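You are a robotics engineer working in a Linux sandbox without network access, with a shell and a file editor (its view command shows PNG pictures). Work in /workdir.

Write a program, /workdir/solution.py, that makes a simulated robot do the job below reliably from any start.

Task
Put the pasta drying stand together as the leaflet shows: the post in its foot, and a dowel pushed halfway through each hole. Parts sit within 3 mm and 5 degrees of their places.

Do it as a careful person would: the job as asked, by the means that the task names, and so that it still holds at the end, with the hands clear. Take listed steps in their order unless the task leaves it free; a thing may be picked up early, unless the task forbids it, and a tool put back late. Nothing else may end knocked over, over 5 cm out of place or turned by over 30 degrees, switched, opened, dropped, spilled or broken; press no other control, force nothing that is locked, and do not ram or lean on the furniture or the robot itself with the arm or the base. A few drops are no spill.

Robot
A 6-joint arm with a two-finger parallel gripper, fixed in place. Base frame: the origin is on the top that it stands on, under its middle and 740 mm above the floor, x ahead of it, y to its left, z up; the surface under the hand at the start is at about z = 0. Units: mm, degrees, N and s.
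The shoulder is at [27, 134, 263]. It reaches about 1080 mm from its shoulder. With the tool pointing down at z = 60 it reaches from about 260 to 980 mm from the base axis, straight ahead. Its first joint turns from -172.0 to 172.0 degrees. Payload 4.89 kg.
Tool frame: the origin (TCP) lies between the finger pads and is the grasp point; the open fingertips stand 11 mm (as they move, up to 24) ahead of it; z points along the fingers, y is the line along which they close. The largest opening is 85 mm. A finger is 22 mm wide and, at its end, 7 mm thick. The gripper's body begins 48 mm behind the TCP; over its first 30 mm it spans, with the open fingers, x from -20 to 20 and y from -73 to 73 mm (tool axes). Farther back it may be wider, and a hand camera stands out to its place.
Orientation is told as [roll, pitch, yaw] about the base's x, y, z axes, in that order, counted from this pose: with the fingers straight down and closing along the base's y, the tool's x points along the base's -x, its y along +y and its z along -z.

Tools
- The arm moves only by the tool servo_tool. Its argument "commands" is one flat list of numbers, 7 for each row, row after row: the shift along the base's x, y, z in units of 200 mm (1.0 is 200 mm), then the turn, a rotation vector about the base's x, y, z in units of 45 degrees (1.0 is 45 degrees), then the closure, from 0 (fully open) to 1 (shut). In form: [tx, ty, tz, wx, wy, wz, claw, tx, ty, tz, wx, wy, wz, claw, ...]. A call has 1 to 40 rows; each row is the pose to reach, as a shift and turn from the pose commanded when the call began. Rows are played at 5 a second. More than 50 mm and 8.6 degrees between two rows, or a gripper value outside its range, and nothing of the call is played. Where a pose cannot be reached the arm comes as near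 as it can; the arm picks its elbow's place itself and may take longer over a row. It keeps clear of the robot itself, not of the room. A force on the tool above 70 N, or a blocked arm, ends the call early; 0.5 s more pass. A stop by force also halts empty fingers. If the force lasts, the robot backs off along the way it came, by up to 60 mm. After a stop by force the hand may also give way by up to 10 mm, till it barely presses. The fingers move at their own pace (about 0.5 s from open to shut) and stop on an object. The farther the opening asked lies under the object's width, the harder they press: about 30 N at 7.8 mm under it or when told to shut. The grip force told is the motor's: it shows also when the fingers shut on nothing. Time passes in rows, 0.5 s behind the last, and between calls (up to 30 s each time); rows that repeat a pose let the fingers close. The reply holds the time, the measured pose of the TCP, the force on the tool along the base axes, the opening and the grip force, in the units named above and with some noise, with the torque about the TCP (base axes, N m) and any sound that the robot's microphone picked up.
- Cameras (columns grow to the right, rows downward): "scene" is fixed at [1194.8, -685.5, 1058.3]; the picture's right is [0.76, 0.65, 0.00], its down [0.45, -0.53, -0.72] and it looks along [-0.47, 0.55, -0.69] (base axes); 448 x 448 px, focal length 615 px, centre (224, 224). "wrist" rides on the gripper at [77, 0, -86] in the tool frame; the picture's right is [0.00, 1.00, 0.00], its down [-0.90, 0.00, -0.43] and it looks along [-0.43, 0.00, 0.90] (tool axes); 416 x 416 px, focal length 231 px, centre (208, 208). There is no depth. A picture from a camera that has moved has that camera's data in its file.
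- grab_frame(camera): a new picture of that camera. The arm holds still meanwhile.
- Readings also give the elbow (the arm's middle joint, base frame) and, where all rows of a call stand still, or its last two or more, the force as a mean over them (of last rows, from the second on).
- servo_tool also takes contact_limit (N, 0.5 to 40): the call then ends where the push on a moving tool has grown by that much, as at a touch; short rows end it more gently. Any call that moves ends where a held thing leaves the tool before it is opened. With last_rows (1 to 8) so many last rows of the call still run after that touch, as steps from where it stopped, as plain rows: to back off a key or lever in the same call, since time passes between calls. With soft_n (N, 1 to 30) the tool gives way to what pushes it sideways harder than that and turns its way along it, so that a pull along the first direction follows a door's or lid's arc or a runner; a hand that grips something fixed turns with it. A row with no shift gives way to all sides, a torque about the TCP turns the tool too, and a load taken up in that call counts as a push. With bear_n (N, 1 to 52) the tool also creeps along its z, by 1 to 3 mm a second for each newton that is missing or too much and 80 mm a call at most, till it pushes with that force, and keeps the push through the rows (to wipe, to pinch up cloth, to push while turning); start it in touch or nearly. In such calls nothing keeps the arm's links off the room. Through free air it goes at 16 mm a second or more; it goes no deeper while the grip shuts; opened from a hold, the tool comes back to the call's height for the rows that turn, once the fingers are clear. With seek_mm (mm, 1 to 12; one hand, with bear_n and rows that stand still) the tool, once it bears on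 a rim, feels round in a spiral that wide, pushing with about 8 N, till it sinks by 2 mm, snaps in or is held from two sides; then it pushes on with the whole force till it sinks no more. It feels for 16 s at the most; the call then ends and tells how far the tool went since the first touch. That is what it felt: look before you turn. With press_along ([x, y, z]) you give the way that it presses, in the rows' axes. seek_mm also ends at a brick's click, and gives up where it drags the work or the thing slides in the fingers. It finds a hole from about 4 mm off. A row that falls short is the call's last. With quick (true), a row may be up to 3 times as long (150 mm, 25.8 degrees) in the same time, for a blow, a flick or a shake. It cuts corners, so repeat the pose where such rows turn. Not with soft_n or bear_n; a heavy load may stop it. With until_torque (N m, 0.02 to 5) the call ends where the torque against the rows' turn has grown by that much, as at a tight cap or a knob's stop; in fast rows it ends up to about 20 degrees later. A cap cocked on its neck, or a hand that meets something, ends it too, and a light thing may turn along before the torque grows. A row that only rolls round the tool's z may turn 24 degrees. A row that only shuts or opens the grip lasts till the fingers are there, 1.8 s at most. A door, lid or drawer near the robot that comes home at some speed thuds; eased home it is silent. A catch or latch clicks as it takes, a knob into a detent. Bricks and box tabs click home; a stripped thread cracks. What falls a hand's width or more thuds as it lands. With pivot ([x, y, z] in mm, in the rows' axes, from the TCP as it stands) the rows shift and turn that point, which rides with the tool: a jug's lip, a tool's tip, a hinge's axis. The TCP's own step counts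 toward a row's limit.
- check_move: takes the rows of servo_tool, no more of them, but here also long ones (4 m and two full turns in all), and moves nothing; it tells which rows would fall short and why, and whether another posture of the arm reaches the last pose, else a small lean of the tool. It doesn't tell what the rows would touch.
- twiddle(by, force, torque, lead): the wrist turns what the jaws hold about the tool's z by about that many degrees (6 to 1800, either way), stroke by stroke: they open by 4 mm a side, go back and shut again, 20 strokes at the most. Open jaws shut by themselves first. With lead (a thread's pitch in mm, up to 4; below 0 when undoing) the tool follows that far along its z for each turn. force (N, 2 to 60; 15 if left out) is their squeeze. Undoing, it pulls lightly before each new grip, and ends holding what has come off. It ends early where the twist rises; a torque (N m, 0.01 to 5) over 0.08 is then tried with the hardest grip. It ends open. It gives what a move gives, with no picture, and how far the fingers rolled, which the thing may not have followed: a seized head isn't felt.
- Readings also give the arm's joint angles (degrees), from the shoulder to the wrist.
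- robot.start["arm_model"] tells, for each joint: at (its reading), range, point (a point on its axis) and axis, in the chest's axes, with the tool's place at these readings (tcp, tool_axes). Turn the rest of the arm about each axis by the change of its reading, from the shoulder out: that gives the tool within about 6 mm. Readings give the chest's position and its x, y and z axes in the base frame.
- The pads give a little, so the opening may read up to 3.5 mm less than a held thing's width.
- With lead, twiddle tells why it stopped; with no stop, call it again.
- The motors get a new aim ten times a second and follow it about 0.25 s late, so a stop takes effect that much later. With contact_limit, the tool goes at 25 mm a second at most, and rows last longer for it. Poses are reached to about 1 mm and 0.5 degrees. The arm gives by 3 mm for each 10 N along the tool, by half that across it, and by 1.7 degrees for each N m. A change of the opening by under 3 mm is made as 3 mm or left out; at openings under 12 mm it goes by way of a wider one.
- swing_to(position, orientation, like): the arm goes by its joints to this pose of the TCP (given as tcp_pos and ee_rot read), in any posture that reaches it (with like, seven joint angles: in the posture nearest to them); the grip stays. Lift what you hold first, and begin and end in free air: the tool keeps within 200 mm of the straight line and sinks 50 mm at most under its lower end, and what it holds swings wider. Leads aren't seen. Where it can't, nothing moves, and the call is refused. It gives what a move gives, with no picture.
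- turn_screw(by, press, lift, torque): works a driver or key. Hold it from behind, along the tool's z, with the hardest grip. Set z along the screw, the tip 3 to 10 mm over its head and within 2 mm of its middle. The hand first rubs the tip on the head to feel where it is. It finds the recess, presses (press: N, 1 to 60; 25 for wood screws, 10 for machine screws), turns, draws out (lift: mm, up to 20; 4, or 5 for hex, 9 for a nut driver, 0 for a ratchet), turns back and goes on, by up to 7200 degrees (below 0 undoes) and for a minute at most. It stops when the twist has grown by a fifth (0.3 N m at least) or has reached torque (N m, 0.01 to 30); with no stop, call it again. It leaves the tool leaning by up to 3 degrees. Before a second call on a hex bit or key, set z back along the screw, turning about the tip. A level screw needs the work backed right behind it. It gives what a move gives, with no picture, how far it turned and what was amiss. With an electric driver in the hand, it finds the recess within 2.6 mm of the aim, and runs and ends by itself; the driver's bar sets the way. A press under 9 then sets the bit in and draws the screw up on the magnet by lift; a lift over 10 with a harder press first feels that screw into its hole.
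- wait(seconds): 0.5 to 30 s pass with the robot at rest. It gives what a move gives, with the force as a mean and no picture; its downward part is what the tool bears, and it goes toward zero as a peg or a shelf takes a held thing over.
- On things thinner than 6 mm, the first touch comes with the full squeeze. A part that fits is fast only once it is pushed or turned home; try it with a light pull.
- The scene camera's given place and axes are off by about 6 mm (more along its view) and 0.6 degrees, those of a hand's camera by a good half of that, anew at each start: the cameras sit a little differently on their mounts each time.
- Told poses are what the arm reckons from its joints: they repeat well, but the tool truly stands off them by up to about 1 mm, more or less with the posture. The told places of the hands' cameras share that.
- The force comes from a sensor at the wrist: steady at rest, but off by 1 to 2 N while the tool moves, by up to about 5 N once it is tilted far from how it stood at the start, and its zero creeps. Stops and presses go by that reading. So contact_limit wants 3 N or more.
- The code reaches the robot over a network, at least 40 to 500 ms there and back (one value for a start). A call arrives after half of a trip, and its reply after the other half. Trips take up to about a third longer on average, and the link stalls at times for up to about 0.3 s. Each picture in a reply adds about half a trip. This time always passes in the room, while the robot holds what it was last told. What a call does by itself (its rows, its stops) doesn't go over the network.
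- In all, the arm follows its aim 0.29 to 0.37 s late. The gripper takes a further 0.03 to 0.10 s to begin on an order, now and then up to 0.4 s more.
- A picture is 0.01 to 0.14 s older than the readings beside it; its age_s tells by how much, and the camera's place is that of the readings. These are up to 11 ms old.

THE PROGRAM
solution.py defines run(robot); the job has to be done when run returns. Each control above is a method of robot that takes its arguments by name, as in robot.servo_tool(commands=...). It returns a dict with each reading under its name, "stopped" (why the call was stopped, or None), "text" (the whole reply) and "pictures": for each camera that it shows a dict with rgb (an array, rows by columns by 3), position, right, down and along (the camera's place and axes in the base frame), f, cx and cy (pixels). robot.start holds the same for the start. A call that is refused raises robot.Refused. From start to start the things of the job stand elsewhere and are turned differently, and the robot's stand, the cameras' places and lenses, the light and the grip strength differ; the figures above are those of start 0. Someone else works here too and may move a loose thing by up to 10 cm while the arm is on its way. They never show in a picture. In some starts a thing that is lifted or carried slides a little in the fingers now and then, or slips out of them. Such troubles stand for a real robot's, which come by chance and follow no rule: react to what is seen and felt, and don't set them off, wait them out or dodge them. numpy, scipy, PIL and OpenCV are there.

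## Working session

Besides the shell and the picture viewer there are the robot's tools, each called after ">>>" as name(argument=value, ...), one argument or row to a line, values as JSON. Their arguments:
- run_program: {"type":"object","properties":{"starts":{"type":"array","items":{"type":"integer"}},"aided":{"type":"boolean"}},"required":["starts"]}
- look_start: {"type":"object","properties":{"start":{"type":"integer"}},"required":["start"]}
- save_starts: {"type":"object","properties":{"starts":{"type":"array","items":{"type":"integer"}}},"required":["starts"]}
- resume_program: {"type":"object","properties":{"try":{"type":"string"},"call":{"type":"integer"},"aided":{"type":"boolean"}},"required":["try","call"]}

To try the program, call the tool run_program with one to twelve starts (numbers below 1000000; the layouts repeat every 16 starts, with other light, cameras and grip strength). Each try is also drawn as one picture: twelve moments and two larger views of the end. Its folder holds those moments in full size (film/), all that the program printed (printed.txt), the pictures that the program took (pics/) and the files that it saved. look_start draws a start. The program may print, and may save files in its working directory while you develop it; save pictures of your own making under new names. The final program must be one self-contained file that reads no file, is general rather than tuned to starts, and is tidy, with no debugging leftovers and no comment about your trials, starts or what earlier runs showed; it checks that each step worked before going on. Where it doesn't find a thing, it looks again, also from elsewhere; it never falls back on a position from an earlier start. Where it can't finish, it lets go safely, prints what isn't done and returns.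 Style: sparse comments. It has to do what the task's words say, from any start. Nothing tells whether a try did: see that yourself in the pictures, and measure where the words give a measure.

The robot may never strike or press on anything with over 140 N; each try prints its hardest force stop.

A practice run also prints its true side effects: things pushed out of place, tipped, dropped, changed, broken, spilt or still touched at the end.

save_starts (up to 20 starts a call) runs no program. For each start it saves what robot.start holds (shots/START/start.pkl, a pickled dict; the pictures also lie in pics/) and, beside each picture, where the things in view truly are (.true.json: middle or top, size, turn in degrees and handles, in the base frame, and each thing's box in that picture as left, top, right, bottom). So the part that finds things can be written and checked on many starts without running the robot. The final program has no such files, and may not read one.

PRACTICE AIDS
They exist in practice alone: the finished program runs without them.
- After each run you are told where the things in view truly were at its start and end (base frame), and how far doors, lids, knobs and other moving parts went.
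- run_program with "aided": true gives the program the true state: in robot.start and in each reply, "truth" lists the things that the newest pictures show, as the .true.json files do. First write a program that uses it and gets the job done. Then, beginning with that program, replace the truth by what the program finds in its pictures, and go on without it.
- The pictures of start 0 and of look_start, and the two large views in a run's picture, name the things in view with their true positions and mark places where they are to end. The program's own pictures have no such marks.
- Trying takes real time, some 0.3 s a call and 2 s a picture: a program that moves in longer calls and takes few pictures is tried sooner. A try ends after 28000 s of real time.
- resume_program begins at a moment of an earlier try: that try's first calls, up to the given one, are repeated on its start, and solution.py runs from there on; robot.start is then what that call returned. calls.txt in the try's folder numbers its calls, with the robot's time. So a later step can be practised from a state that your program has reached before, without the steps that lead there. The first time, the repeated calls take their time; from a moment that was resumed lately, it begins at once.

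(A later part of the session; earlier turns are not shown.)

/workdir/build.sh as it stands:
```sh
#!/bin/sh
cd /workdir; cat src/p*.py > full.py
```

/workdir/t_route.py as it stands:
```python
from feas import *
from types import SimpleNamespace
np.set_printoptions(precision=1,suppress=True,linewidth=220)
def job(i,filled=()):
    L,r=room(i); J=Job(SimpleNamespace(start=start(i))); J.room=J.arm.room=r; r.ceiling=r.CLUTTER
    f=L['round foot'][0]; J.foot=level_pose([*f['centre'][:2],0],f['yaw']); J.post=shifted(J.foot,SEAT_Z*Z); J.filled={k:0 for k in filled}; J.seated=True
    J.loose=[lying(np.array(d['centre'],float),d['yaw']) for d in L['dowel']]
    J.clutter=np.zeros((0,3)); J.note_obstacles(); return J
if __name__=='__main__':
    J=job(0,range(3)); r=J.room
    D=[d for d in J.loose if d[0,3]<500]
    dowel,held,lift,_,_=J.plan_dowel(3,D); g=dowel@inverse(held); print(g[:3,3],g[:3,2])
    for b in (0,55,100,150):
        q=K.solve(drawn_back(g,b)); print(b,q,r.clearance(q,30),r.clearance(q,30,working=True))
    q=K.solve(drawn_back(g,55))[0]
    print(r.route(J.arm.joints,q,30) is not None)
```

```bash
cd /workdir && sed -n 331,620p src/p7*.py
```

```text
            arm.set_opening(FULL_OPENING)
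            if post[2, 2] > 0.9:
                view = arm.look_at(middle + 20 * Z, (290, 350, 430), leans=(25, 15, 35, 0))
            else:
                view = arm.look_at(middle, (290, 350, 420), leans=(-10, -25, 5))
            post, share = find_post([view], middle, 300)
            if share > 0.25 and post[2, 2] < 0.9 and (self.spilled or post_ends([view], post) < 0.5):
                post, share = fit_post([view, self.look_across(post)], post, aslant=True)
            if share > 0.45:
                self.post = post
                self.note_obstacles()
                return view
        raise Trouble("the post was not found")

    def seat_for(self, held):
        """The cheapest tool pose that has the held post in the socket, and its cost."""
        options = []
        for yaw in (0, 90, 180, 270):
            T = level_pose(np.append(self.foot[:2, 3], SEAT_Z), azimuth(self.foot[:3, 0]) + yaw) @ inverse(held)
            way = [shifted(T, 75 * Z), T, drawn_back(T, 60)]
            effort = self.room.effort(self.arm.joints, np.nan_to_num(self.arm.kin.solve(T)[0]))
            options.append((self.room.work_cost(way, 50) + effort / 200, T))
        return min(options, key=lambda pair: pair[0])

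    def post_grasps(self, things):
        """(cost, grasp) for each way to get the fingers round the post, cheapest first. Best is a lean to the knob."""
        post, options = self.post, []
        standing = post[2, 2] > 0.9
        things = things[rod_distance(things, *(rod_ends(post, POST_HALF) * (1, 1, 0) + [0 * Z, Z])) > POST_R + 2]
        things = things[np.linalg.norm((things - post[:3, 3])[:, :2], axis=1) < 220]
        things = np.vstack([things + z * Z for z in (8, 18, 28)])
        for along, slant, yaw, roll in itertools.product((40, 20, 0, 60, -25, 85, -55, -90), (45, 35, 25, 12, -5, -22, -40),
                                                         (0, 180), np.arange(0, 360, 20) if standing else np.arange(-21, 22, 7)):
            lean = slant if yaw else -slant
            grasp = grip_pose(place(post, along * Z), rod_frame(post, False) @ hand_turn(yaw, lean, roll), 8, 46)
            if grasp is not None and lean < 30:
                cost = abs(along - 20) / 8 + max(0, abs(along) - 50) / 3 + (45 - abs(slant)) / 2 + yaw / 30
                cost += 6 * max(0, 6 - finger_gap(grasp, 46, things)) + (0 if standing else abs(roll) / 2)
                options.append((cost + self.arm.whim(), grasp))
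        return sorted(options, key=lambda pair: pair[0])

    def plan_post(self, view):
        """A grasp of the post, and None if it suits the foot, or else a tool pose that lays the post down elsewhere."""
        things = np.vstack([self.things(), spot_grey([view], self.post[:3, 3], 220), self.dowel_points()]) * (1, 1, 0)
        self.room.rods, direct, free = [], (60, None), []
        for cost, grasp in self.post_grasps(things):
            if cost < direct[0]:
                cost += self.room.work_cost([drawn_back(grasp, 80), grasp, lifted(grasp)], 46)
                free.append((cost, grasp))
            if cost < direct[0]:
                direct = min(direct, (cost + self.seat_for(inverse(grasp) @ self.post)[0], grasp), key=lambda pair: pair[0])
        grasp, aside = direct[1], None
        if grasp is None and self.post[2, 2] < 0.9:
            grasp = cheapest(free, lambda grasp: self.arm.can_travel(drawn_back(grasp, 80), 46))
            if grasp is not None:
                aside = self.handy_place(self.post, grasp, POST_R, things, ((30, 0, -35, 0), (30, 0, -12, 8)))
        self.note_obstacles()
        if direct[1] is None and aside is None:
            raise Trouble("no way to take the post")
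        return grasp, aside

    def take_post(self):
        """Returns the post's pose in the tool frame."""
        arm = self.arm
        for _ in range(3):
            view = self.locate_post()
            grasp, aside = self.plan_post(view)
            arm.set_opening(46 if self.post[2, 2] < 0.9 else 60)
            arm.travel(drawn_back(grasp, 80))
            near = arm.look()
            post, share = fit_resting(POST, [near], self.post, (6, 3, 2), roll=3)
            if share < 0.45 or np.linalg.norm((post - self.post)[:3, 3]) > 8:
                raise Trouble("the post is not where it was")
            post = fit(POST, [view, near], post, post, (1, 1, 1, 0.3, 0.3, 3), (3, 2))[0]
            grasp = swung(self.post, post[:3, 3], post[:3, 2]) @ inverse(self.post) @ grasp
            self.post, self.room.rods, held = post, [], inverse(grasp) @ post
            self.take(grasp, [lifted(grasp)], 2 * POST_R)
            arm.load = rod_spheres(held, POST_HALF, POST_R)
            if aside is None:
                return held
            self.lay_down(aside, 46)
            self.post = aside @ held
        raise Trouble("the post lies awkwardly")

    def look_at_held_post(self, view, held):
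        """The hold as the picture shows it. A slide along the post hardly shows there."""
        T = view.tool @ held
        frame = pose(view.tool[:3, 3], T[:3, :3])
        guesses = [turned(T, tilt * view.tool[:3, 1], frame[:3, 3]) for tilt in (0, 4, -4, 8, -8)]
        seen, share = fit_any(HELD_POST, [view], guesses, frame, (0.3, 0.5, 1, 0.5, 2, 4), (14, 7, 4, 2), 0.6)
        if share < 0.4:
            raise Trouble("the post has shifted in the fingers")
        view.hide([place(seen, shape) for shape in POST.solids], 3)
        return inverse(view.tool) @ seen

    def wriggle(self, seat):
        """Twists the post to and fro on the socket, ever wider, until it sinks."""
        arm = self.arm

        def twist(*angles):
            arm.bear([turned(arm.goal, angle * Z, self.foot[:3, 3]) for angle in angles], 7)
            return arm.tool[2, 3]

        top = twist(0, 0, 0)
        for swing in (2, -4, 6, -8, 10, -12, 6):
            if twist(*np.linspace(0, swing, abs(swing) + 1), swing) < max(top - 3, seat[2, 3] + 3):
                twist(*np.sign(swing) * np.array([0, -0.5, -1, -1, -1.5, -2, -2, -1.5, -1, -1, -1, -1]))
                return

    def lower_post(self, seat):
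        """Lowers the tenon into the socket, feeling for it if need be; True if the post's shoulder rests on the foot."""
        arm = self.arm
        arm.slide(shifted(seat, 45 * Z))
        if arm.slide(shifted(seat, -15 * Z), step=2.5, contact_limit=4):
            return False
        touch = arm.tool[2, 3]
        for feel in ("twist", "seek", "twist", None):
            if arm.tool[2, 3] < seat[2, 3] + 10 or arm.tool[2, 3] < touch - 18:
                return True
            if feel == "twist":
                self.wriggle(seat)
            elif feel == "seek":
                arm.bear([arm.goal] * 5, 9, seek_mm=6)
        return False

    def seat_post(self):
        arm = self.arm
        held = self.take_post()
        for miss in range(4):
            if miss % 2 == 0:
                view = arm.look_at(self.foot[:3, 3] + FOOT_TOP * Z, (300, 360, 440), leans=(-25, -10, 5))
                held = self.look_at_held_post(view, held)
                self.locate_foot(view)
            cost, seat = self.seat_for(held)
            if cost == np.inf:
                raise Trouble("no way to bring the post to the foot")
            target = seat @ held
            arm.travel(shifted(seat, 60 * Z))
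            held = self.look_at_held_post(arm.look(), held)
            if self.lower_post(target @ inverse(held)):
                break
            arm.slide(shifted(seat, 60 * Z))
        else:
            raise Trouble("the tenon did not go into the socket")
        self.post = level_pose(target[:3, 3], azimuth((arm.tool @ held)[:3, 0]))
        self.seated = True
        self.release(52)
        self.note_obstacles()
        try:
            self.check_stand()
        except Trouble:
            self.seated = False
            raise

    def check_stand(self, *holes):
        """Looks down on the stand, once across each of these holes, and measures the foot and the post. Returns the views.
        A bare post is looked at aslant, from two sides."""
        arm, views = self.arm, []
        arm.set_opening(FULL_OPENING if arm.load is None else 0)
        for k in holes if self.filled else (0, 3):
            hole = self.post @ hole_pose(k)
            yaws = azimuth(hole[:3, 0]) + np.add.outer([90, 270], [0, -15, 15, -30, 30]).ravel()
            if views:
                yaws = yaws[np.abs(wrap(yaws - azimuth(-arm.tool[:3, 0]))) > 80]
            middle = np.append(place(hole, 0.6 * self.filled.get(k, 0) * X)[:2], 180)
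            if self.filled:
                views.append(arm.look_at(middle, (360, 420, 490), yaws, (5, -10, 20), (0, -0.27)))
            else:
                views.append(arm.look_at(middle, (300, 360, 430), yaws, (25, 12, 0), (0, 0.1)))
            moved = self.locate_foot(views[-1])
            self.post = level_pose(np.append(self.foot[:2, 3], SEAT_Z), azimuth(self.post[:3, 0]))
            if moved:
                self.post = spot_holes(views[-1:], self.post, self.filled)[1]
            self.note_obstacles()
        self.foot = self.fit_disc(views, self.foot[:3, 3], (3, 2))[0]
        post = level_pose(np.append(self.foot[:2, 3], SEAT_Z), azimuth(self.post[:3, 0]))
        pivot = level_pose(np.append(self.foot[:2, 3], self.PIVOT_Z), 0)
        post, share = fit(SEATED_POST, views, post, pivot, (0.3, 0.3, 0.3, 0.5, 0.5, 1 if self.filled else 3), (7, 4, 2))
        if self.filled:
            stand = Model(off_a_dowel, self.stand_shapes(), ends_count=False)
            post, share = fit(stand, views, post, pivot, (0.01, 0.01, 0.01, 0.01, 0.01, 1), (5, 3, 2))
        if share < 0.35:
            raise Trouble("the post is not seated in the foot")
        self.post = post
        self.note_obstacles()
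        return views

    def stand_shapes(self):
        return SEATED_POST.solids + [place(seated_dowel(*entry), DOWEL_SHAPE) for entry in self.filled.items()]

    def tilt(self):
        return np.degrees(np.arccos(min(1.0, self.post[2, 2])))

    def straighten_post(self):
        """Sets a post that has stuck at a slant upright, by shutting the fingers on its knob over the foot's middle."""
        arm, options = self.arm, []
        for flip, lean in itertools.product((90, -90), (0, 15, -15, 30, -30)):
            R = hand_turn(azimuth(self.post[:3, 2]) + flip, lean)
            grasp = pose(np.append(self.foot[:2, 3], SEAT_Z + KNOB) - 16 * R[:, 2], R)
            way = [drawn_back(grasp, 45), grasp]
            options.append((self.room.work_cost(way, 60) + abs(lean) / 2 + arm.whim(), way))
        self.grip_in_place(options, 60)
        self.release(60)

    # The dowels

    def hole_frame(self, k, side):
        hole = self.post @ hole_pose(k)
        return level_pose(hole[:3, 3], azimuth(hole[:3, 0]) + side)

    def aim_pose(self, k, held, side, roll):
        """The tool pose from which the camera sees the hole just over the dowel's tip."""
        eye = place(inverse(held), self.arm.mount[:3, 3])
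        drop = 15 - 43 * np.hypot(*eye[:2]) / (DOWEL_HALF - eye[2])
        return dowel_in(shifted(self.hole_frame(k, side), -drop * Z), -60, self.PLAY, roll) @ inverse(held)

    def plan_insertion(self, k, held, depth, start=None):
        """(side, roll) from which a dowel held like this can be brought to that depth, or None."""
        load, options = rod_spheres(held, DOWEL_HALF, DOWEL_R), []
        for side, roll in itertools.product((0, 180), (0, 12, -12, 24, -24)):
            end = dowel_in(self.hole_frame(k, side), depth, self.PLAY, roll) @ inverse(held)
            way = [self.aim_pose(k, held, side, roll), end, drawn_back(end, 60)]
            overhang = max(0, 40 - self.room.inside((way[0] @ held)[:3, 3]))
            options.append((self.room.work_cost(way, 10, load) + abs(roll) / 2 + overhang / 8 + self.arm.whim(), (side, roll)))
        return cheapest(options, lambda entry: self.arm.can_travel(self.aim_pose(k, held, *entry), 10, load, start))

    def pick_options(self, dowel, lean, tip, rolls):
        """(cost, (grasp, the dowel's pose in the tool frame, the way up)) for each free way to take a dowel."""
        arm, room = self.arm, self.room
        things, others = self.things(), self.dowel_points(but=dowel)
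        for flip, roll in itertools.product((False, True), rolls):
            R = rod_frame(dowel, flip)
            point = dowel[:3, 3] + (DOWEL_HALF - tip) * R[:, 0]
            if on_a_rest(dowel):
                floor = REST_SPINE if abs(roll) < 30 else 1.5
            else:
                crowded = np.any(np.all(np.abs((things - point) @ R[:, :2]) < (19, 25), 1))
                floor = FOOT_TOP + 1 - 7 * min(arm.failures, 2) if crowded else 0.6
            grasp = grip_pose(point, R @ hand_turn(0, lean, roll), 15, NARROW, floor)
            if grasp is None or finger_gap(grasp, NARROW, others) < DOWEL_R + 2:
                continue
            held = dowel_hold(lean, tip, (point - grasp[:3, 3]) @ grasp[:3, 2])
            above = arm.kin.solve(drawn_back(grasp, 55))[0]
            gap = room.clearance(above, NARROW)[0]
            cost = room.work_cost([drawn_back(grasp, 55), grasp], NARROW) if gap > 6 else np.inf
            if cost < np.inf:
                cost += max(0, 25 - gap) + abs(roll) + room.effort(arm.joints, above) / 150 + arm.whim()
                out = R[:, 0] * np.sign(R[:, 0] @ (point - arm.kin.base)) * (1, 1, 0)
                for draw, height in itertools.product((0, 50, 100), (75, 45)):
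                    lift = [shifted(grasp, draw * a * out + b * Z) for a, b in ((0, 22), (1, 24), (1, height))]
                    extra = room.work_cost(lift, 10, rod_spheres(held, DOWEL_HALF, DOWEL_R))
                    if extra < np.inf:
                        yield cost + extra + draw / 20 - height / 10, (grasp, held, lift)

    def hardest_first(self, dowels):
        """The dowels, led by those for which a full stand would leave the fewest grips."""
        self.note_obstacles(dict.fromkeys(range(len(HOLES)), 0))
        ease = [sum(any(self.pick_options(T, lean, tip, self.EASY_ROLLS)) for lean, tip, _ in self.GRIPS)
                + self.arm.whim() / 6 for T in dowels]
        self.note_obstacles()
        return [dowels[i] for i in np.argsort(ease, kind="stable")]

    def plan_direct(self, k, dowels):
        """(grasp, hold, way up, way into the hole, depth allowed) for the first dowel that can be brought to hole k."""
        ways = [(*grip, self.EASY_ROLLS) for grip in self.GRIPS] + [(*grip, self.STEEP_ROLLS) for grip in self.GRIPS[:0:-1]]
        for dowel, (lean, tip, nearest, rolls) in itertools.product(dowels, ways):
            pick = cheapest(self.pick_options(dowel, lean, tip, rolls), self.can_pick)
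            entry = pick and self.plan_insertion(k, pick[1], tip - nearest, pick[2][-1])
            if entry:
                return (*pick, entry, tip - nearest)
        return None

    def plan_move(self, dowels):
        """(grasp, hold, way up, tool pose that lays it on free table, 0) for the first dowel that can be moved."""
        for dowel in dowels:
            picks = [(cost + abs(tip - DOWEL_HALF) / 8 + lean / 3, pick)
                     for lean, tip in itertools.product((0, 12, 25, 40), range(10, 251, 20))
                     for cost, pick in self.pick_options(dowel, lean, tip, (0,))]
            pick = cheapest(picks, self.can_pick)
            things = np.vstack([self.things(), self.dowel_points(but=dowel)])
            aside = pick and self.handy_place(dowel, pick[0], DOWEL_R, things, ((25, 0, 12, 0), (-25, 180, 12, 0)))
            if aside is not None:
                return (*pick, aside, 0)
        return None

    def can_pick(self, pick):
        return self.arm.can_travel(drawn_back(pick[0], 55), NARROW)

    def plan_dowel(self, k, dowels):
        """Fallen dowels come first, as they may lie on others."""
```

```bash
cd /workdir && sed -n 621,900p src/p7*.py; cat sim2.py mc.py summ.py
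```

```text
        fallen, resting = ([T for T in dowels if on_a_rest(T) == wanted] for wanted in (False, True))
        return self.plan_direct(k, fallen) or self.plan_move(fallen) or self.plan_direct(k, resting) or self.plan_move(resting)

    def hide_stand(self, views):
        for view in views:
            view.hide([place(self.post, shape) for shape in self.stand_shapes()] + [box_corners(*PLATE.T)], 4)
        return views

    def locate_dowel(self, k):
        """The plan for a loose dowel that has just been seen from close by."""
        arm, searched = self.arm, 0
        arm.set_opening(FULL_OPENING)
        while searched < 3:
            plan = self.plan_dowel(k, self.hardest_first(self.loose))
            if plan is None:
                views, searched = self.hide_stand(self.look_round(self.foot[:3, 3])), searched + 1
                self.loose = spot_dowels(views, self.foot[:3, 3], 850, (REST_Z, DOWEL_R, 35))
                continue
            dowel = plan[0] @ plan[1]
            middle, self.loose = dowel[:3, 3], [T for T in self.loose if not same_dowel(T, dowel)]
            views = [arm.look_at(middle, (320, 390, 470))] + ([self.look_across(dowel)] if self.spilled or searched else [])
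            seen = sorted(find_dowels(self.hide_stand(views), middle, 280), key=lambda T: np.linalg.norm(T[:3, 3] - middle))
            self.loose = [T for T in self.loose if not any(same_dowel(T, S) for S in seen)] + seen
            plan = self.plan_dowel(k, seen)
            # The height of a fallen dowel is trusted only from pictures that were aimed at it.
            if plan is not None and (on_a_rest(plan[0] @ plan[1]) or same_dowel(plan[0] @ plan[1], dowel)):
                return plan
            searched += 0.25
        raise Trouble("no loose dowel was found within reach")

    def push(self, hole, held, roll, depth, end):
        """Slides the held dowel through the hole in short steps, giving way where it binds. Returns the depth reached.
        The post leans with the dowel's drag, so the dowel dips as much, or more in a jam, and overshoots by that lean."""
        arm, sense = self.arm, np.sign(end - depth)
        lean = sense * (hole[2, 3] - self.PIVOT_Z) * np.radians(self.PLAY)
        slants = [(self.PLAY, 0), (self.PLAY, 0), (0.8, 0), (3.2, 0), (self.PLAY, 1.8), (self.PLAY, -1.8)]

        def feel(depth, pitch, yaw, step):
            """Moves there. Returns the force in the hole's axes, with x along the push."""
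            free = arm.slide(dowel_in(hole, depth, sense * pitch, roll, yaw) @ inverse(held), step=step)
            return (arm.force() - zero) @ hole[:3, :3] * (sense, 1, 1) if free else -9 * X

        zero = arm.rest_force()
        feel(depth, *slants[0], 4)
        binds = False
        while sense * (end + lean - depth) > 0 and slants and arm.width > 5:
            step, left = 10 if depth < self.SAFE_DEPTH else 6 if binds else 16, abs(end + lean - depth)
            ahead = end + lean if left < step + 2 else depth + sense * step
            felt = feel(ahead, *slants[0], step / 2)
            binds = -felt[0] > force_limit(hole[2, 3])
            if depth > 0:
                hole = hole @ pose((0, 0.8, 0.8) * np.clip(felt - np.clip(felt, -0.4, 0.4), -1, 1))
            if not binds or depth >= self.SAFE_DEPTH:
                depth = ahead
            elif feel(depth, *slants[0], 5)[0] < 0.7:
                break
            if binds:
                pitch, yaw = slants.pop(0)
                if -felt[0] > 2.5 and pitch < 4:
                    slants.insert(0, (pitch + 1.3, yaw))
        if depth < self.SAFE_DEPTH or arm.width < 5:
            return depth
        feel(depth - lean, 0, 0, 4)
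        return depth - lean

    def look_at_held_dowel(self, view, held):
        """The dowel's pose. A slide along it can be told from a tilt only where its rear end shows too."""
        T = view.tool @ held
        frame = pose(place(view.tool, 15 * Z), T[:3, :3])
        both_ends = view.shows(place(T, -(DOWEL_HALF + 4) * Z))
        guesses = [turned(T, tilt * frame[:3, 1], frame[:3, 3]) @ pose(slip * Z)
                   for tilt in (0, -3, 3, -6, 6, -10) for slip in ((0, -4, 4, -8, 8) if both_ends else (0,))]
        spread = (0.1, 0.5, 2 if both_ends else 0.05, 0.3, 2, 0.01)
        dowel, share = fit_any(HELD_DOWEL, [view], guesses, frame, spread, (10, 5, 3, 2), 0.75)
        if share < 0.55:
            raise Trouble("the dowel has shifted in the fingers")
        return dowel

    def aim(self, k, held, side, roll):
        """Holds the dowel before hole k and measures both in one picture. Returns the hole's frame and the hold."""
        arm = self.arm
        arm.travel(self.aim_pose(k, held, side, roll))
        view = arm.look()
        dowel = self.look_at_held_dowel(view, held)
        view.hide([place(dowel, DOWEL_SHAPE)], 3)
        pivot = pose(np.append(self.foot[:2, 3], self.PIVOT_Z), self.hole_frame(k, side)[:3, :3])
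        post, _ = fit(SEATED_POST, [view], self.post, pivot, (0.05, 1, 1, 0.5, 0.02, 0.05), (7, 4, 2))
        hole = level_pose((post @ hole_pose(k))[:3, 3], azimuth(pivot[:3, 0]))
        return hole if shows_hole(view, hole) else None, inverse(view.tool) @ dowel

    def take_dowel(self, k):
        """Returns the dowel's pose in the tool frame, the way into hole k and the depth that it allows."""
        arm = self.arm
        for _ in range(4):
            grasp, held, lift, goal, reach = self.locate_dowel(k)
            dowel = grasp @ held
            arm.set_opening(NARROW)
            arm.travel(drawn_back(grasp, 55))
            frame = level_pose(dowel[:3, 3], azimuth(dowel[:3, 2]))
            seen, share = fit(DOWEL_SIDES, [arm.look()], dowel, frame, (0.1, 5, 0.3, 0.01, 0.1, 1), (8, 4, 2))
            shift = (seen - dowel)[:3, 3] * (1, 1, 0)
            if share < 0.5 or np.linalg.norm(shift) > 8:
                raise Trouble("the dowel is not where it was")
            self.take(shifted(grasp, shift), [shifted(T, shift) for T in lift], 2 * DOWEL_R, 4.5 * lies_at(dowel, DOWEL_R))
            arm.load = rod_spheres(held, DOWEL_HALF, DOWEL_R)
            self.loose = [T for T in self.loose if not same_dowel(T, dowel)]
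            if reach:
                return held, goal, reach
            self.lay_down(goal, NARROW)
            self.loose.append(goal @ held)
        raise Trouble("the dowel lies awkwardly")

    def insert_dowel(self, k):
        arm = self.arm
        held, (side, roll), reach = self.take_dowel(k)
        end = reach - 5 if reach < DOWEL_HALF else DOWEL_HALF
        for dy, dz in ((0, 0), (0, 1.2), (0, -1.5), (1.5, 0), (-1.5, 0), (0, 3), (0, -3)):
            hole, held = self.aim(k, held, side, roll)
            if hole is not None:
                hole = hole @ pose((0, dy, dz))
                arm.slide(dowel_in(hole, -24, self.PLAY, roll) @ inverse(held), step=12)
                depth = self.push(hole, held, roll, -24, end)
                if depth < self.SAFE_DEPTH and arm.width > 5:
                    arm.slide(*[dowel_in(hole, d, -1.5, roll) @ inverse(held) for d in (depth - 10, -35, -60)], step=6)
                # A dowel that has slipped out of the fingers may well have stayed in the hole.
                if depth >= self.SAFE_DEPTH or arm.width < 5:
                    return self.leave_dowel(k, side, depth)
            self.check_stand(k)
            side, roll = self.plan_insertion(k, held, reach) or (side, roll)
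        raise Trouble("the dowel did not go into the hole")

    def leave_dowel(self, k, side, depth):
        self.release(NARROW)
        self.filled[k] = (depth - DOWEL_HALF) * (1 if side == 0 else -1)
        self.note_obstacles()

    def fit_seated(self, k, views):
        dowel = self.post @ seated_dowel(k, self.filled[k])
        return fit(DOWEL_SIDES, views, dowel, self.post @ hole_pose(k), (0.01, 0.1, 0.1, 0.01, 0.05, 0.5), (2.5, 2))

    def measure_dowel(self, k, views, span=20):
        """Learns how far off the middle the dowel in hole k sits; False if its ends were not seen."""
        dowel, share = self.fit_seated(k, views)
        shift, ends = find_ends(views, dowel, span)
        if share < 0.4 or ends < 0.5:
            return False
        self.filled[k] += shift
        self.note_obstacles()
        return True

    def shift_dowel(self, k, target=0.0):
        """Takes the dowel in hole k by one end and slides it to this offset from the middle."""
        options, nearest = [], 95 if k < max(self.filled) else 55
        for side, lean, tip, roll in itertools.product((0, 180), (20, 5), (240, 215, 190), (0, 12, -12, 24, -24)):
            hole, held = self.hole_frame(k, side), dowel_hold(lean, tip)
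            depths = DOWEL_HALF + np.array([self.filled[k], target]) * (1 if side == 0 else -1)
            grasp, end = (dowel_in(hole, depth, droop(depth - DOWEL_HALF), roll) @ inverse(held) for depth in depths)
            if tip - depths.max() > nearest:
                cost = self.room.work_cost([drawn_back(grasp, 50), grasp, end, drawn_back(end, 50)], NARROW)
                cost += abs(roll) / 2 + (240 - tip) / 10 + 3 * (depths[0] > depths[1]) + self.arm.whim()
                options.append((cost, (drawn_back(grasp, 50), grasp, (hole, held, roll, *depths), side)))
        *_, slide, side = self.grip_in_place(options, NARROW)
        if self.arm.width < 5:
            raise Trouble("the fingers closed on nothing")
        self.leave_dowel(k, side, self.push(*slide))

    def plan_nudge(self, k, offset):
        """A way for the shut fingertips that pushes the dowel in hole k from this offset to the middle, or None."""
        hole, options = self.hole_frame(k, 180 if offset > 0 else 0), []
        for lean, roll in itertools.product((10, 20, 30, 2), (0, 12, -12, 24, -24, 36, -36)):
            R = hole[:3, :3] @ hand_turn(0, lean, roll)
            end = pose(place(hole, (-DOWEL_HALF, 0, -2)) - R @ (-11, 0, fingertip(0)), R)
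            start = shifted(end, -(abs(offset) + 7) * hole[:3, 0])
            way = [drawn_back(start, 40), start, shifted(end, self.give[k] * hole[:3, 0])]
            options.append((self.room.work_cost(way, 0) + abs(roll) / 4 + abs(lean - 12) / 3 + self.arm.whim(), way))
        return cheapest(options, lambda way: self.arm.can_travel(way[0], 0))

    def centre_dowel(self, k):
        """True if the dowel was nudged, which is more exact than a grip.
        Where only its other end can be nudged, that end is made to stand out."""
        arm, offset = self.arm, self.filled[k]
        way = self.plan_nudge(k, offset) if abs(offset) < 3 * self.NEARLY_CENTRED else None
        if way is None:
            beyond = -4 * np.sign(offset)
            self.shift_dowel(k, beyond if self.plan_nudge(k, beyond) else 0.0)
            return False
        arm.set_opening(0)
        arm.travel(way[0])
        if arm.slide(way[1], step=5, contact_limit=3) and arm.slide(way[2], step=2, contact_limit=3):
            self.filled[k] = 0.0
        arm.slide(way[1], way[0], step=10)
        return True

    def check_dowel(self, k):
        if self.measure_dowel(k, self.check_stand(k)):
            return
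        views = self.check_stand(k, k)
        if not self.measure_dowel(k, views, 110):
            if self.fit_seated(k, views)[1] < 0.33:
                del self.filled[k]
                self.note_obstacles()
                self.note_spill()
            raise Trouble("the dowel was not seen in its hole")

    def fill_hole(self, k):
        if k not in self.filled:
            self.insert_dowel(k)
        for _ in range(4):
            self.check_dowel(k)
            if abs(self.filled[k]) < self.NEARLY_CENTRED:
                return
            self.shift_dowel(k)
        raise Trouble("the dowel does not slide through")

    def finish(self):
        """Corrects the post and the dowels until a look at all of them finds nothing amiss.
        This comes last because the dowels creep whenever the post rocks."""
        nudged = {}
        for _ in range(8):
            views = self.check_stand(1, 1)
            if self.tilt() > 0.7:
                self.straighten_post()
                continue
            for k in [k for k in self.filled if not self.measure_dowel(k, views)]:
                self.check_dowel(k)
            off = {k: offset for k, offset in self.filled.items() if abs(offset) > self.CENTRED}
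            if not off:
                return
            # A tight dowel takes the post along at first, so what a nudge fell short is added to the next.
            for k in off.keys() & nudged.keys():
                self.give[k] = np.clip(self.give[k] + nudged[k] * off[k], 0, 9)
            nudged = {k: np.sign(offset) for k, offset in off.items() if self.centre_dowel(k)}
        raise Trouble("the stand does not stay true")

    def do(self):
        """Returns what is not done."""
        if not self.persist("looking round", self.survey, tries=3):
            return ["everything"]
        if not self.persist("post", self.seat_post, tries=7):
            return ["the post", "all dowels"]
        empty = range(len(HOLES))
        for _ in range(2):
            for k in empty:
                self.persist("dowel %d" % (k + 1), self.fill_hole, k)
            true = self.persist("last check", self.finish, tries=3)
            empty = [k for k in range(len(HOLES)) if k not in self.filled]
            if not empty:
                break
        return ["dowel %d" % (k + 1) for k in empty] + ([] if true else ["the last check"])


def run(robot):
    job = Job(robot)
    try:
        undone = job.do()
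    except robot.Refused as refusal:
        undone = ["the rest of the job (%s)" % refusal]
        job.let_go()
    print("Not done: " + ", ".join(undone) if undone else "The stand is assembled.")
import sys,time,itertools
from feas import *
from t_route import job
import full as F
from scipy.spatial.transform import Rotation
np.set_printoptions(precision=0,suppress=True,linewidth=220)
class V:
    def __init__(s,a): s.tool=a.tool
    def hide(s,*a): pass
    log=None
    def without(s,*a): return s
    def sample(s,*a): return 0,False
    def pixels(s,*a): return 0
    def without(s,*a): return s
    def set_mount(s,*a): pass
def play(self,poses,learn=.5,**o):
    poses=list(poses); q=self.kin.solve(poses); S['rows']+=len(poses)
    if np.isnan(q).any(): print('   NAN in play',[f.function for f in __import__('inspect').stack(0)[1:4]]); q=q[~np.isnan(q).any(1)]
    if len(q)==0: return False
    if self.load is not None and sys._getframe(1).f_code.co_name=='travel':
        p=np.array([place(T,self.load[5,:3]) for T in poses]); ins=place(inverse(self.room.wall),p)[:,1]+TABLE_DEPTH
        fd=self.room.fixed_distances(p*(1,1,0)+30*Z)[:3].min(0)
        S['carry'].append(np.column_stack([ins,np.linalg.norm((p-J.foot[:3,3])[:,:2],axis=1),fd,p[:,2]]))
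    T=poses[-1]; self.goal=T
    self.reply=dict(self.reply,**{'tcp_pos':T[:3,3],'ee_rot':Rotation.from_matrix(T[:3,:3]@DOWN).as_euler('xyz',degrees=True),'joint angles':np.insert(q[-1],2,0),'grip_width':max(self.opening,9.6),'stopped':None,'ft_force':[0,0,0]})
    return True
S=dict(rows=0)
Arm.play=play; Arm.look=lambda s:V(s)
F.fit=lambda m,v,T,*a,**k:(T,1.0); F.shows_hole=lambda *a:True; F.find_ends=lambda *a:(0,1.0)
for i in map(int,sys.argv[1:]):
    J=job(i); t=time.time(); S['rows']=0; S['carry']=[]; J.arm.room.random=np.random.default_rng(int(time.time()))
    if i in(10,14):
        r=np.linalg.norm((place(J.room.leaflet,LEAFLET_TOP)-K.base)[:,:2],axis=1).min(); J.room.leaflet=shifted(J.room.leaflet,{10:16,14:68}[i]*J.room.leaflet[:3,1])
    ALL=list(J.loose); F.find_dowels=lambda v,m,h:[T for T in ALL if np.linalg.norm(T[:3,3]-m)<150 and not any(np.linalg.norm((T-U)[:3,3])<9 for U in used)]
    F.spot_dowels=lambda *a:[T for T in ALL if not any(np.linalg.norm((T-U)[:3,3])<9 for U in used)]
    used=[]; out=[]; td=Job.take_dowel
    def take(k):
        r=td(J,k); S['last']=(J.arm.goal,*r); used.append(J.way_back[0][0]@r[0]); return r
    J.take_dowel=take
    for k in range(len(ALL)):
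        ok=J.persist('d%d'%k,J.fill_hole,k,tries=3)
        if ok: out.append('%s/%d'%(S['last'][2],S['last'][3]))
        else: out.append('FAIL')
    c=np.vstack(S['carry'])
    print('L',i,*out,'carry rows',len(c),'edge<30 %.2f'%np.mean(c[:,0]<30),'end %d'%sum(x[-1,0]<30 for x in S['carry']),'stand %.2f'%np.mean(c[:,1]<140),'fixed %.2f'%np.mean(c[:,2]<30),'z %.0f'%c[:,3].mean(),'%.0fs'%(time.time()-t),flush=True)
import sys,time
from feas import *
from t_route import job
import pickle
np.set_printoptions(precision=0,suppress=True,linewidth=220)
def boxes(i):
    L=layout(i); out=[]
    D=sorted(L['dowel'],key=lambda d:np.hypot(*d['centre'][:2]))
    for g in (D[:3],D[3:]):
        c=np.mean([d['centre'] for d in g],0); T=level_pose(c*(1,1,0),g[0]['yaw'])
        out+=[(T@pose((s*80,0,0)),(10,62),20) for s in(1,-1)]+[(T,(80,11),5)]
    for b in L.get('post block',[]): out.append((level_pose(np.array(b['centre'])*(1,1,0),b['yaw']),(45,45),26))
    return out
def height(B,foot,p):
    h=np.zeros(len(p))
    for T,half,z in B: h=np.where(np.all(np.abs(place(inverse(T),p)[:,:2])<half,1),np.maximum(h,z),h)
    return np.where(np.linalg.norm((p-foot)[:,:2],axis=1)<85,28,h)
def rest(B,foot,c,yaw):
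    s=np.arange(-130,131,2.); h=height(B,foot,c+s[:,None]*heading(yaw))+5
    m=min(np.linspace(-.25,.25,201),key=lambda m:(h-m*s).max()+1e-3*abs(m)); z=(h-m*s).max()
    return pose(c*(1,1,0)+z*Z,turn(yaw*Z)@turn((90-np.degrees(np.arctan(m)))*Y))
def setup(i):
    J=job(i); B=boxes(i); foot=J.foot[:3,3]
    if i in(10,14): J.room.leaflet=shifted(J.room.leaflet,{10:16,14:68}[i]*J.room.leaflet[:3,1])
    g=np.stack(np.meshgrid(np.arange(-600,600,3.),np.arange(-600,600,3.),[0.]),-1).reshape(-1,3)+foot
    J.clutter=g[height(B,foot+9999,g)>0]
    return J,B,foot
def samples(i,n,rng):
    J,B,foot=setup(i); ALL=list(J.loose)
    while n:
        k=rng.integers(6); d=ALL[rng.integers(6)][:3,3]; aim=foot+190*heading(rng.uniform(0,360))
        c=d+(aim-d)*rng.uniform()+rng.normal(0,45,3); c[2]=0
        T=rest(B,foot,c,rng.uniform(0,360)); ax=np.linspace(*rod_ends(T,130),20)
        if place(inverse(J.room.wall),c)[1]+TABLE_DEPTH<10 or J.room.fixed_distances(ax).min()<5 or np.linalg.norm((ax-foot)[:,:2],axis=1).min()<22: continue
        n-=1; J.filled={j:0 for j in range(k)}; J.note_obstacles(); J.loose=[T]
        yield J,k,T
if __name__=='__main__':
  for i in map(int,sys.argv[1:]):
    out=[]; t=time.time()
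    for J,k,T in samples(i,10,np.random.default_rng(i)):
        p=J.plan_dowel(k,[T]); out.append('%s(z%d d%d)'%('--' if p is None else p[4] or 'mv',T[2,3],np.linalg.norm((T-J.foot)[:2,3])))
    print('L',i,*out,'%.0fs'%(time.time()-t),flush=True)
import sys,pickle,glob,numpy as np
for run in sorted(sum([glob.glob('/workdir/runs/%s*'%a) for a in sys.argv[1:]],[])):
    try: d=pickle.load(open(run+'/log.pkl','rb'))
    except Exception: print(run,'no log'); continue
    first={}; last={}; foot=None; s=''; dw={}
    for n,p,m,t,o in d['log']:
        tr=p.get('truth') or []
        for x in tr:
            if x['name'] not in('dowel','dowel rest'): first.setdefault(x['name'],x); last[x['name']]=x
        f=[x for x in tr if x['name']=='round foot']
        if f: foot=np.array(f[0]['centre'][:2],float)
        for x in tr:
            if x['name']=='dowel' and x['centre'][2]>100 and foot is not None and np.linalg.norm(x['centre'][:2]-foot)<125: dw[int(round((x['centre'][2]-128)/24))]=np.linalg.norm(x['centre'][:2]-foot)
    mv={k:round(float(np.linalg.norm(np.subtract(first[k]['centre'],last[k]['centre'])))) for k in first if k!='drilled post'}
    L=open(run+'/out.txt').read().split('\n')
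    print(run[14:],'moved',{k:v for k,v in mv.items() if v>2},'dowels',' '.join('%.1f'%dw[k] for k in sorted(dw)),'post',last.get('drilled post',{}).get('tilt'),
      {k:sum('> '+k in l for l in L) for k in('lower_post','wriggle','aim','shift_dowel','centre_dowel','straighten','let_go')})
```

```bash
cd /workdir && sed -i 's/    def set_mount(s,\*a): pass/    def set_mount(s,*a): pass\n    def shows(s,*a): return False/' sim2.py && ./build.sh && (timeout 500 python sim2.py 0 3 10 14 > s2a.txt 2>&1 & timeout 500 python mc.py 1 7 10 12 > s2b.txt 2>&1; wait); cat s2a.txt s2b.txt
```

```text
L 0 (180, -12)/130 (180, 24)/130 (180, 0)/90 (180, 0)/90 (180, 0)/130 (180, 0)/130 carry rows 250 edge<30 0.05 end 0 stand 0.00 fixed 0.00 z 210 14s
L 3 (0, 0)/130 (0, 0)/130 (0, 0)/130 (0, 0)/130 (0, 0)/130 (180, 24)/130 carry rows 231 edge<30 0.00 end 0 stand 0.00 fixed 0.02 z 199 10s
L 10 (180, 0)/130 (180, 0)/130 (180, -12)/130 (180, 0)/130 (0, 0)/130 (0, 0)/130 carry rows 309 edge<30 0.00 end 0 stand 0.03 fixed 0.00 z 221 9s
L 14 (180, 0)/90 (180, 0)/90 (180, 0)/90 (180, 0)/130 (180, 0)/130 (180, -24)/130 carry rows 206 edge<30 0.23 end 0 stand 0.15 fixed 0.02 z 300 27s
L 1 mv(z25 d320) 35(z19 d281) 130(z20 d254) 130(z8 d364) mv(z5 d173) 130(z24 d217) 35(z5 d192) 35(z24 d177) mv(z29 d95) 130(z21 d163) 49s
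L 7 mv(z33 d60) 35(z9 d318) 130(z24 d230) 130(z20 d180) mv(z31 d219) 130(z9 d300) mv(z5 d202) 130(z20 d301) 35(z5 d176) 130(z21 d276) 19s
L 10 --(z21 d163) mv(z18 d267) 130(z23 d324) 35(z5 d140) 35(z5 d141) 130(z26 d208) mv(z5 d234) 130(z24 d229) 90(z20 d179) 35(z5 d160) 13s
L 12 mv(z25 d332) 35(z5 d160) 90(z29 d146) 90(z20 d167) mv(z18 d194) 130(z20 d187) 35(z20 d175) mv(z23 d216) mv(z5 d116) 35(z16 d322) 21s
```

```bash
cd /workdir && cat > solution.py <<'E'
import sys; sys.path.insert(0,'/workdir')
import dev
def run(robot): dev.run(robot,16,['post',0,2,4,5])
E
```

```text
(no output)
```

>>> run_program(
  starts=[154,155,156,157,159],
  aided=true,
)

```text
start 154: the program ran to its end; ended at 1167 s after 484 calls; force stops 0; side effects: none; picture: runs/037_start154/film.png
truly, at the start (base frame, mm): round foot middle [537.0, -108.0, 14.0], turned -83.0 degrees; drilled post middle [686.0, -30.0, 17.0], turned 165.0 degrees; dowel middle [312.0, -385.0, 21.0], turned -10.0 degrees; dowel middle [320.0, -339.0, 21.0], turned -10.0 degrees; dowel middle [328.0, -295.0, 21.0], turned -10.0 degrees; dowel middle [854.0, -313.0, 21.0], turned -9.0 degrees; dowel middle [861.0, -266.0, 21.0], turned -9.0 degrees; dowel middle [869.0, -222.0, 21.0], turned -9.0 degrees; orzo jar middle [930.0, 195.0, 63.0], turned 10.0 degrees; post block middle [740.0, -95.0, 13.0], turned 0.0 degrees; durum flour bag middle [1070.0, 185.0, 90.0], turned -8.0 degrees; leaflet middle [372.0, 115.0, 133.0], turned -3.0 degrees
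truly, at the end (base frame, mm): round foot middle [537.0, -109.0, 14.0], turned -79.0 degrees; drilled post middle [537.0, -109.0, 148.0], turned 11.0 degrees; dowel middle [537.0, -109.0, 176.0], turned -109.0 degrees; dowel middle [538.0, -109.0, 224.0], turned -49.0 degrees; dowel middle [536.0, -108.0, 248.0], turned -19.0 degrees; dowel middle [537.0, -109.0, 200.0], turned -79.0 degrees; dowel middle [537.0, -109.0, 152.0], turned 41.0 degrees; dowel middle [537.0, -109.0, 128.0], turned 11.0 degrees
post: the arm was stopped on its way (test drop)
dowel 1: the arm was stopped on its way (test drop)
dowel 3: the arm was stopped on its way (test drop)
dowel 5: the arm was stopped on its way (test drop)
dowel 6: the arm was stopped on its way (test drop)
The stand is assembled.
real time 1277 s, cpu 112 s

start 155: the program ran to its end; ended at 1099 s after 481 calls; force stops 0; side effects: none; picture: runs/037_start155/film.png
truly, at the start (base frame, mm): round foot middle [7.0, -538.0, 14.0], turned 91.0 degrees; drilled post middle [173.0, -525.0, 17.0], turned 50.0 degrees; dowel middle [106.0, -777.0, 21.0], turned 102.0 degrees; dowel middle [59.0, -787.0, 21.0], turned 102.0 degrees; dowel middle [16.0, -796.0, 21.0], turned 102.0 degrees; dowel middle [293.0, -280.0, 21.0], turned 86.0 degrees; dowel middle [246.0, -277.0, 21.0], turned 86.0 degrees; dowel middle [201.0, -274.0, 21.0], turned 86.0 degrees; dowel rest middle [247.0, -277.0, 11.0], turned 86.0 degrees; post block middle [-5.0, -360.0, 13.0], turned 90.0 degrees; dowel rest middle [60.0, -787.0, 11.0], turned 102.0 degrees
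truly, at the end (base frame, mm): round foot middle [7.0, -537.0, 14.0], turned 91.0 degrees; drilled post middle [7.0, -537.0, 148.0], turned -89.0 degrees; dowel middle [7.0, -537.0, 128.0], turned 91.0 degrees; dowel middle [7.0, -537.0, 152.0], turned 121.0 degrees; dowel middle [7.0, -537.0, 176.0], turned 151.0 degrees; dowel middle [7.0, -537.0, 200.0], turned -179.0 degrees; dowel middle [7.0, -537.0, 224.0], turned 31.0 degrees; dowel middle [7.0, -537.0, 248.0], turned 61.0 degrees
post: the post is not where it was
post: the arm was stopped on its way (test drop)
dowel 1: the arm was stopped on its way (test drop)
dowel 3: the arm was stopped on its way (test drop)
dowel 5: the arm was stopped on its way (test drop)
dowel 6: the arm was stopped on its way (test drop)
The stand is assembled.
real time 1141 s, cpu 91 s

start 156: the program ran to its end; ended at 1470 s after 609 calls; force stops 0; side effects: none; picture: runs/037_start156/film.png
truly, at the start (base frame, mm): round foot middle [278.0, 494.0, 14.0], turned 69.0 degrees; drilled post middle [508.0, 479.0, 17.0], turned 139.0 degrees; dowel middle [460.0, 735.0, 21.0], turned -136.0 degrees; dowel middle [493.0, 701.0, 21.0], turned -136.0 degrees; dowel middle [525.0, 669.0, 21.0], turned -136.0 degrees; dowel middle [-2.0, 382.0, 21.0], turned -131.0 degrees; dowel middle [33.0, 350.0, 21.0], turned -131.0 degrees; dowel middle [67.0, 321.0, 21.0], turned -131.0 degrees; post block middle [258.0, 251.0, 13.0], turned -135.0 degrees; orzo jar middle [329.0, -88.0, 63.0], turned -125.0 degrees; leaflet middle [660.0, 353.0, 133.0], turned -144.0 degrees
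truly, at the end (base frame, mm): round foot middle [281.0, 494.0, 14.0], turned 69.0 degrees; drilled post middle [281.0, 494.0, 148.0], turned 69.0 degrees; dowel middle [281.0, 493.0, 200.0], turned 159.0 degrees; dowel middle [281.0, 493.0, 152.0], turned -81.0 degrees; dowel middle [282.0, 494.0, 128.0], turned -112.0 degrees; dowel middle [282.0, 494.0, 248.0], turned -141.0 degrees; dowel middle [281.0, 494.0, 176.0], turned -51.0 degrees; dowel middle [282.0, 493.0, 224.0], turned 9.0 degrees
post: the arm was stopped on its way (test drop)
post: it did not come up
post: the tenon did not go into the socket
dowel 1: the arm was stopped on its way (test drop)
dowel 3: the arm was stopped on its way (test drop)
dowel 3: the fingers met something
dowel 5: the arm was stopped on its way (test drop)
dowel 6: the arm was stopped on its way (test drop)
The stand is assembled.
real time 1655 s, cpu 123 s

start 157: the program ran to its end; ended at 1182 s after 492 calls; force stops 0; side effects: none; picture: runs/037_start157/film.png
truly, at the start (base frame, mm): round foot middle [562.0, 171.0, 14.0], turned -157.0 degrees; drilled post middle [582.0, -15.0, 17.0], turned -78.0 degrees; dowel middle [863.0, 144.0, 21.0], turned -174.0 degrees; dowel middle [867.0, 97.0, 21.0], turned -174.0 degrees; dowel middle [872.0, 53.0, 21.0], turned -174.0 degrees; dowel middle [303.0, 291.0, 21.0], turned 175.0 degrees; dowel middle [300.0, 244.0, 21.0], turned 175.0 degrees; dowel middle [296.0, 199.0, 21.0], turned 175.0 degrees; dowel rest middle [300.0, 244.0, 11.0], turned 175.0 degrees
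truly, at the end (base frame, mm): round foot middle [562.0, 170.0, 14.0], turned -153.0 degrees; drilled post middle [562.0, 170.0, 148.0], turned -153.0 degrees; dowel middle [563.0, 171.0, 128.0], turned 29.0 degrees; dowel middle [562.0, 170.0, 152.0], turned -123.0 degrees; dowel middle [562.0, 171.0, 200.0], turned -63.0 degrees; dowel middle [563.0, 170.0, 248.0], turned -3.0 degrees; dowel middle [562.0, 171.0, 224.0], turned 147.0 degrees; dowel middle [562.0, 171.0, 176.0], turned -94.0 degrees
post: the arm was stopped on its way (test drop)
dowel 1: the arm was stopped on its way (test drop)
dowel 3: the arm was stopped on its way (test drop)
dowel 5: the arm was stopped on its way (test drop)
dowel 6: the arm was stopped on its way (test drop)
The stand is assembled.
real time 1259 s, cpu 92 s

start 159: the program ran to its end; ended at 1321 s after 514 calls; force stops 0; side effects: none; picture: runs/037_start159/film.png
truly, at the start (base frame, mm): round foot middle [317.0, 460.0, 14.0], turned -29.0 degrees; drilled post middle [367.0, 223.0, 17.0], turned -46.0 degrees; dowel middle [456.0, 678.0, 21.0], turned -123.0 degrees; dowel middle [495.0, 652.0, 21.0], turned -123.0 degrees; dowel middle [532.0, 627.0, 21.0], turned -123.0 degrees; dowel middle [19.0, 394.0, 21.0], turned -142.0 degrees; dowel middle [48.0, 357.0, 21.0], turned -142.0 degrees; dowel middle [75.0, 321.0, 21.0], turned -142.0 degrees; orzo jar middle [329.0, -88.0, 63.0], turned -125.0 degrees; post block middle [258.0, 251.0, 13.0], turned -135.0 degrees
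truly, at the end (base frame, mm): round foot middle [317.0, 459.0, 14.0], turned -28.0 degrees; drilled post middle [317.0, 459.0, 148.0], turned 62.0 degrees; dowel middle [318.0, 459.0, 152.0], turned -89.0 degrees; dowel middle [317.0, 458.0, 128.0], turned -120.0 degrees; dowel middle [317.0, 459.0, 176.0], turned -58.0 degrees; dowel middle [317.0, 459.0, 200.0], turned 152.0 degrees; dowel middle [317.0, 459.0, 224.0], turned 2.0 degrees; dowel middle [318.0, 459.0, 248.0], turned 32.0 degrees
post: the arm was stopped on its way (test drop)
post: it did not come up
dowel 1: the arm was stopped on its way (test drop)
dowel 3: the arm was stopped on its way (test drop)
dowel 5: the arm was stopped on its way (test drop)
dowel 6: the arm was stopped on its way (test drop)
The stand is assembled.
real time 1414 s, cpu 119 s
```

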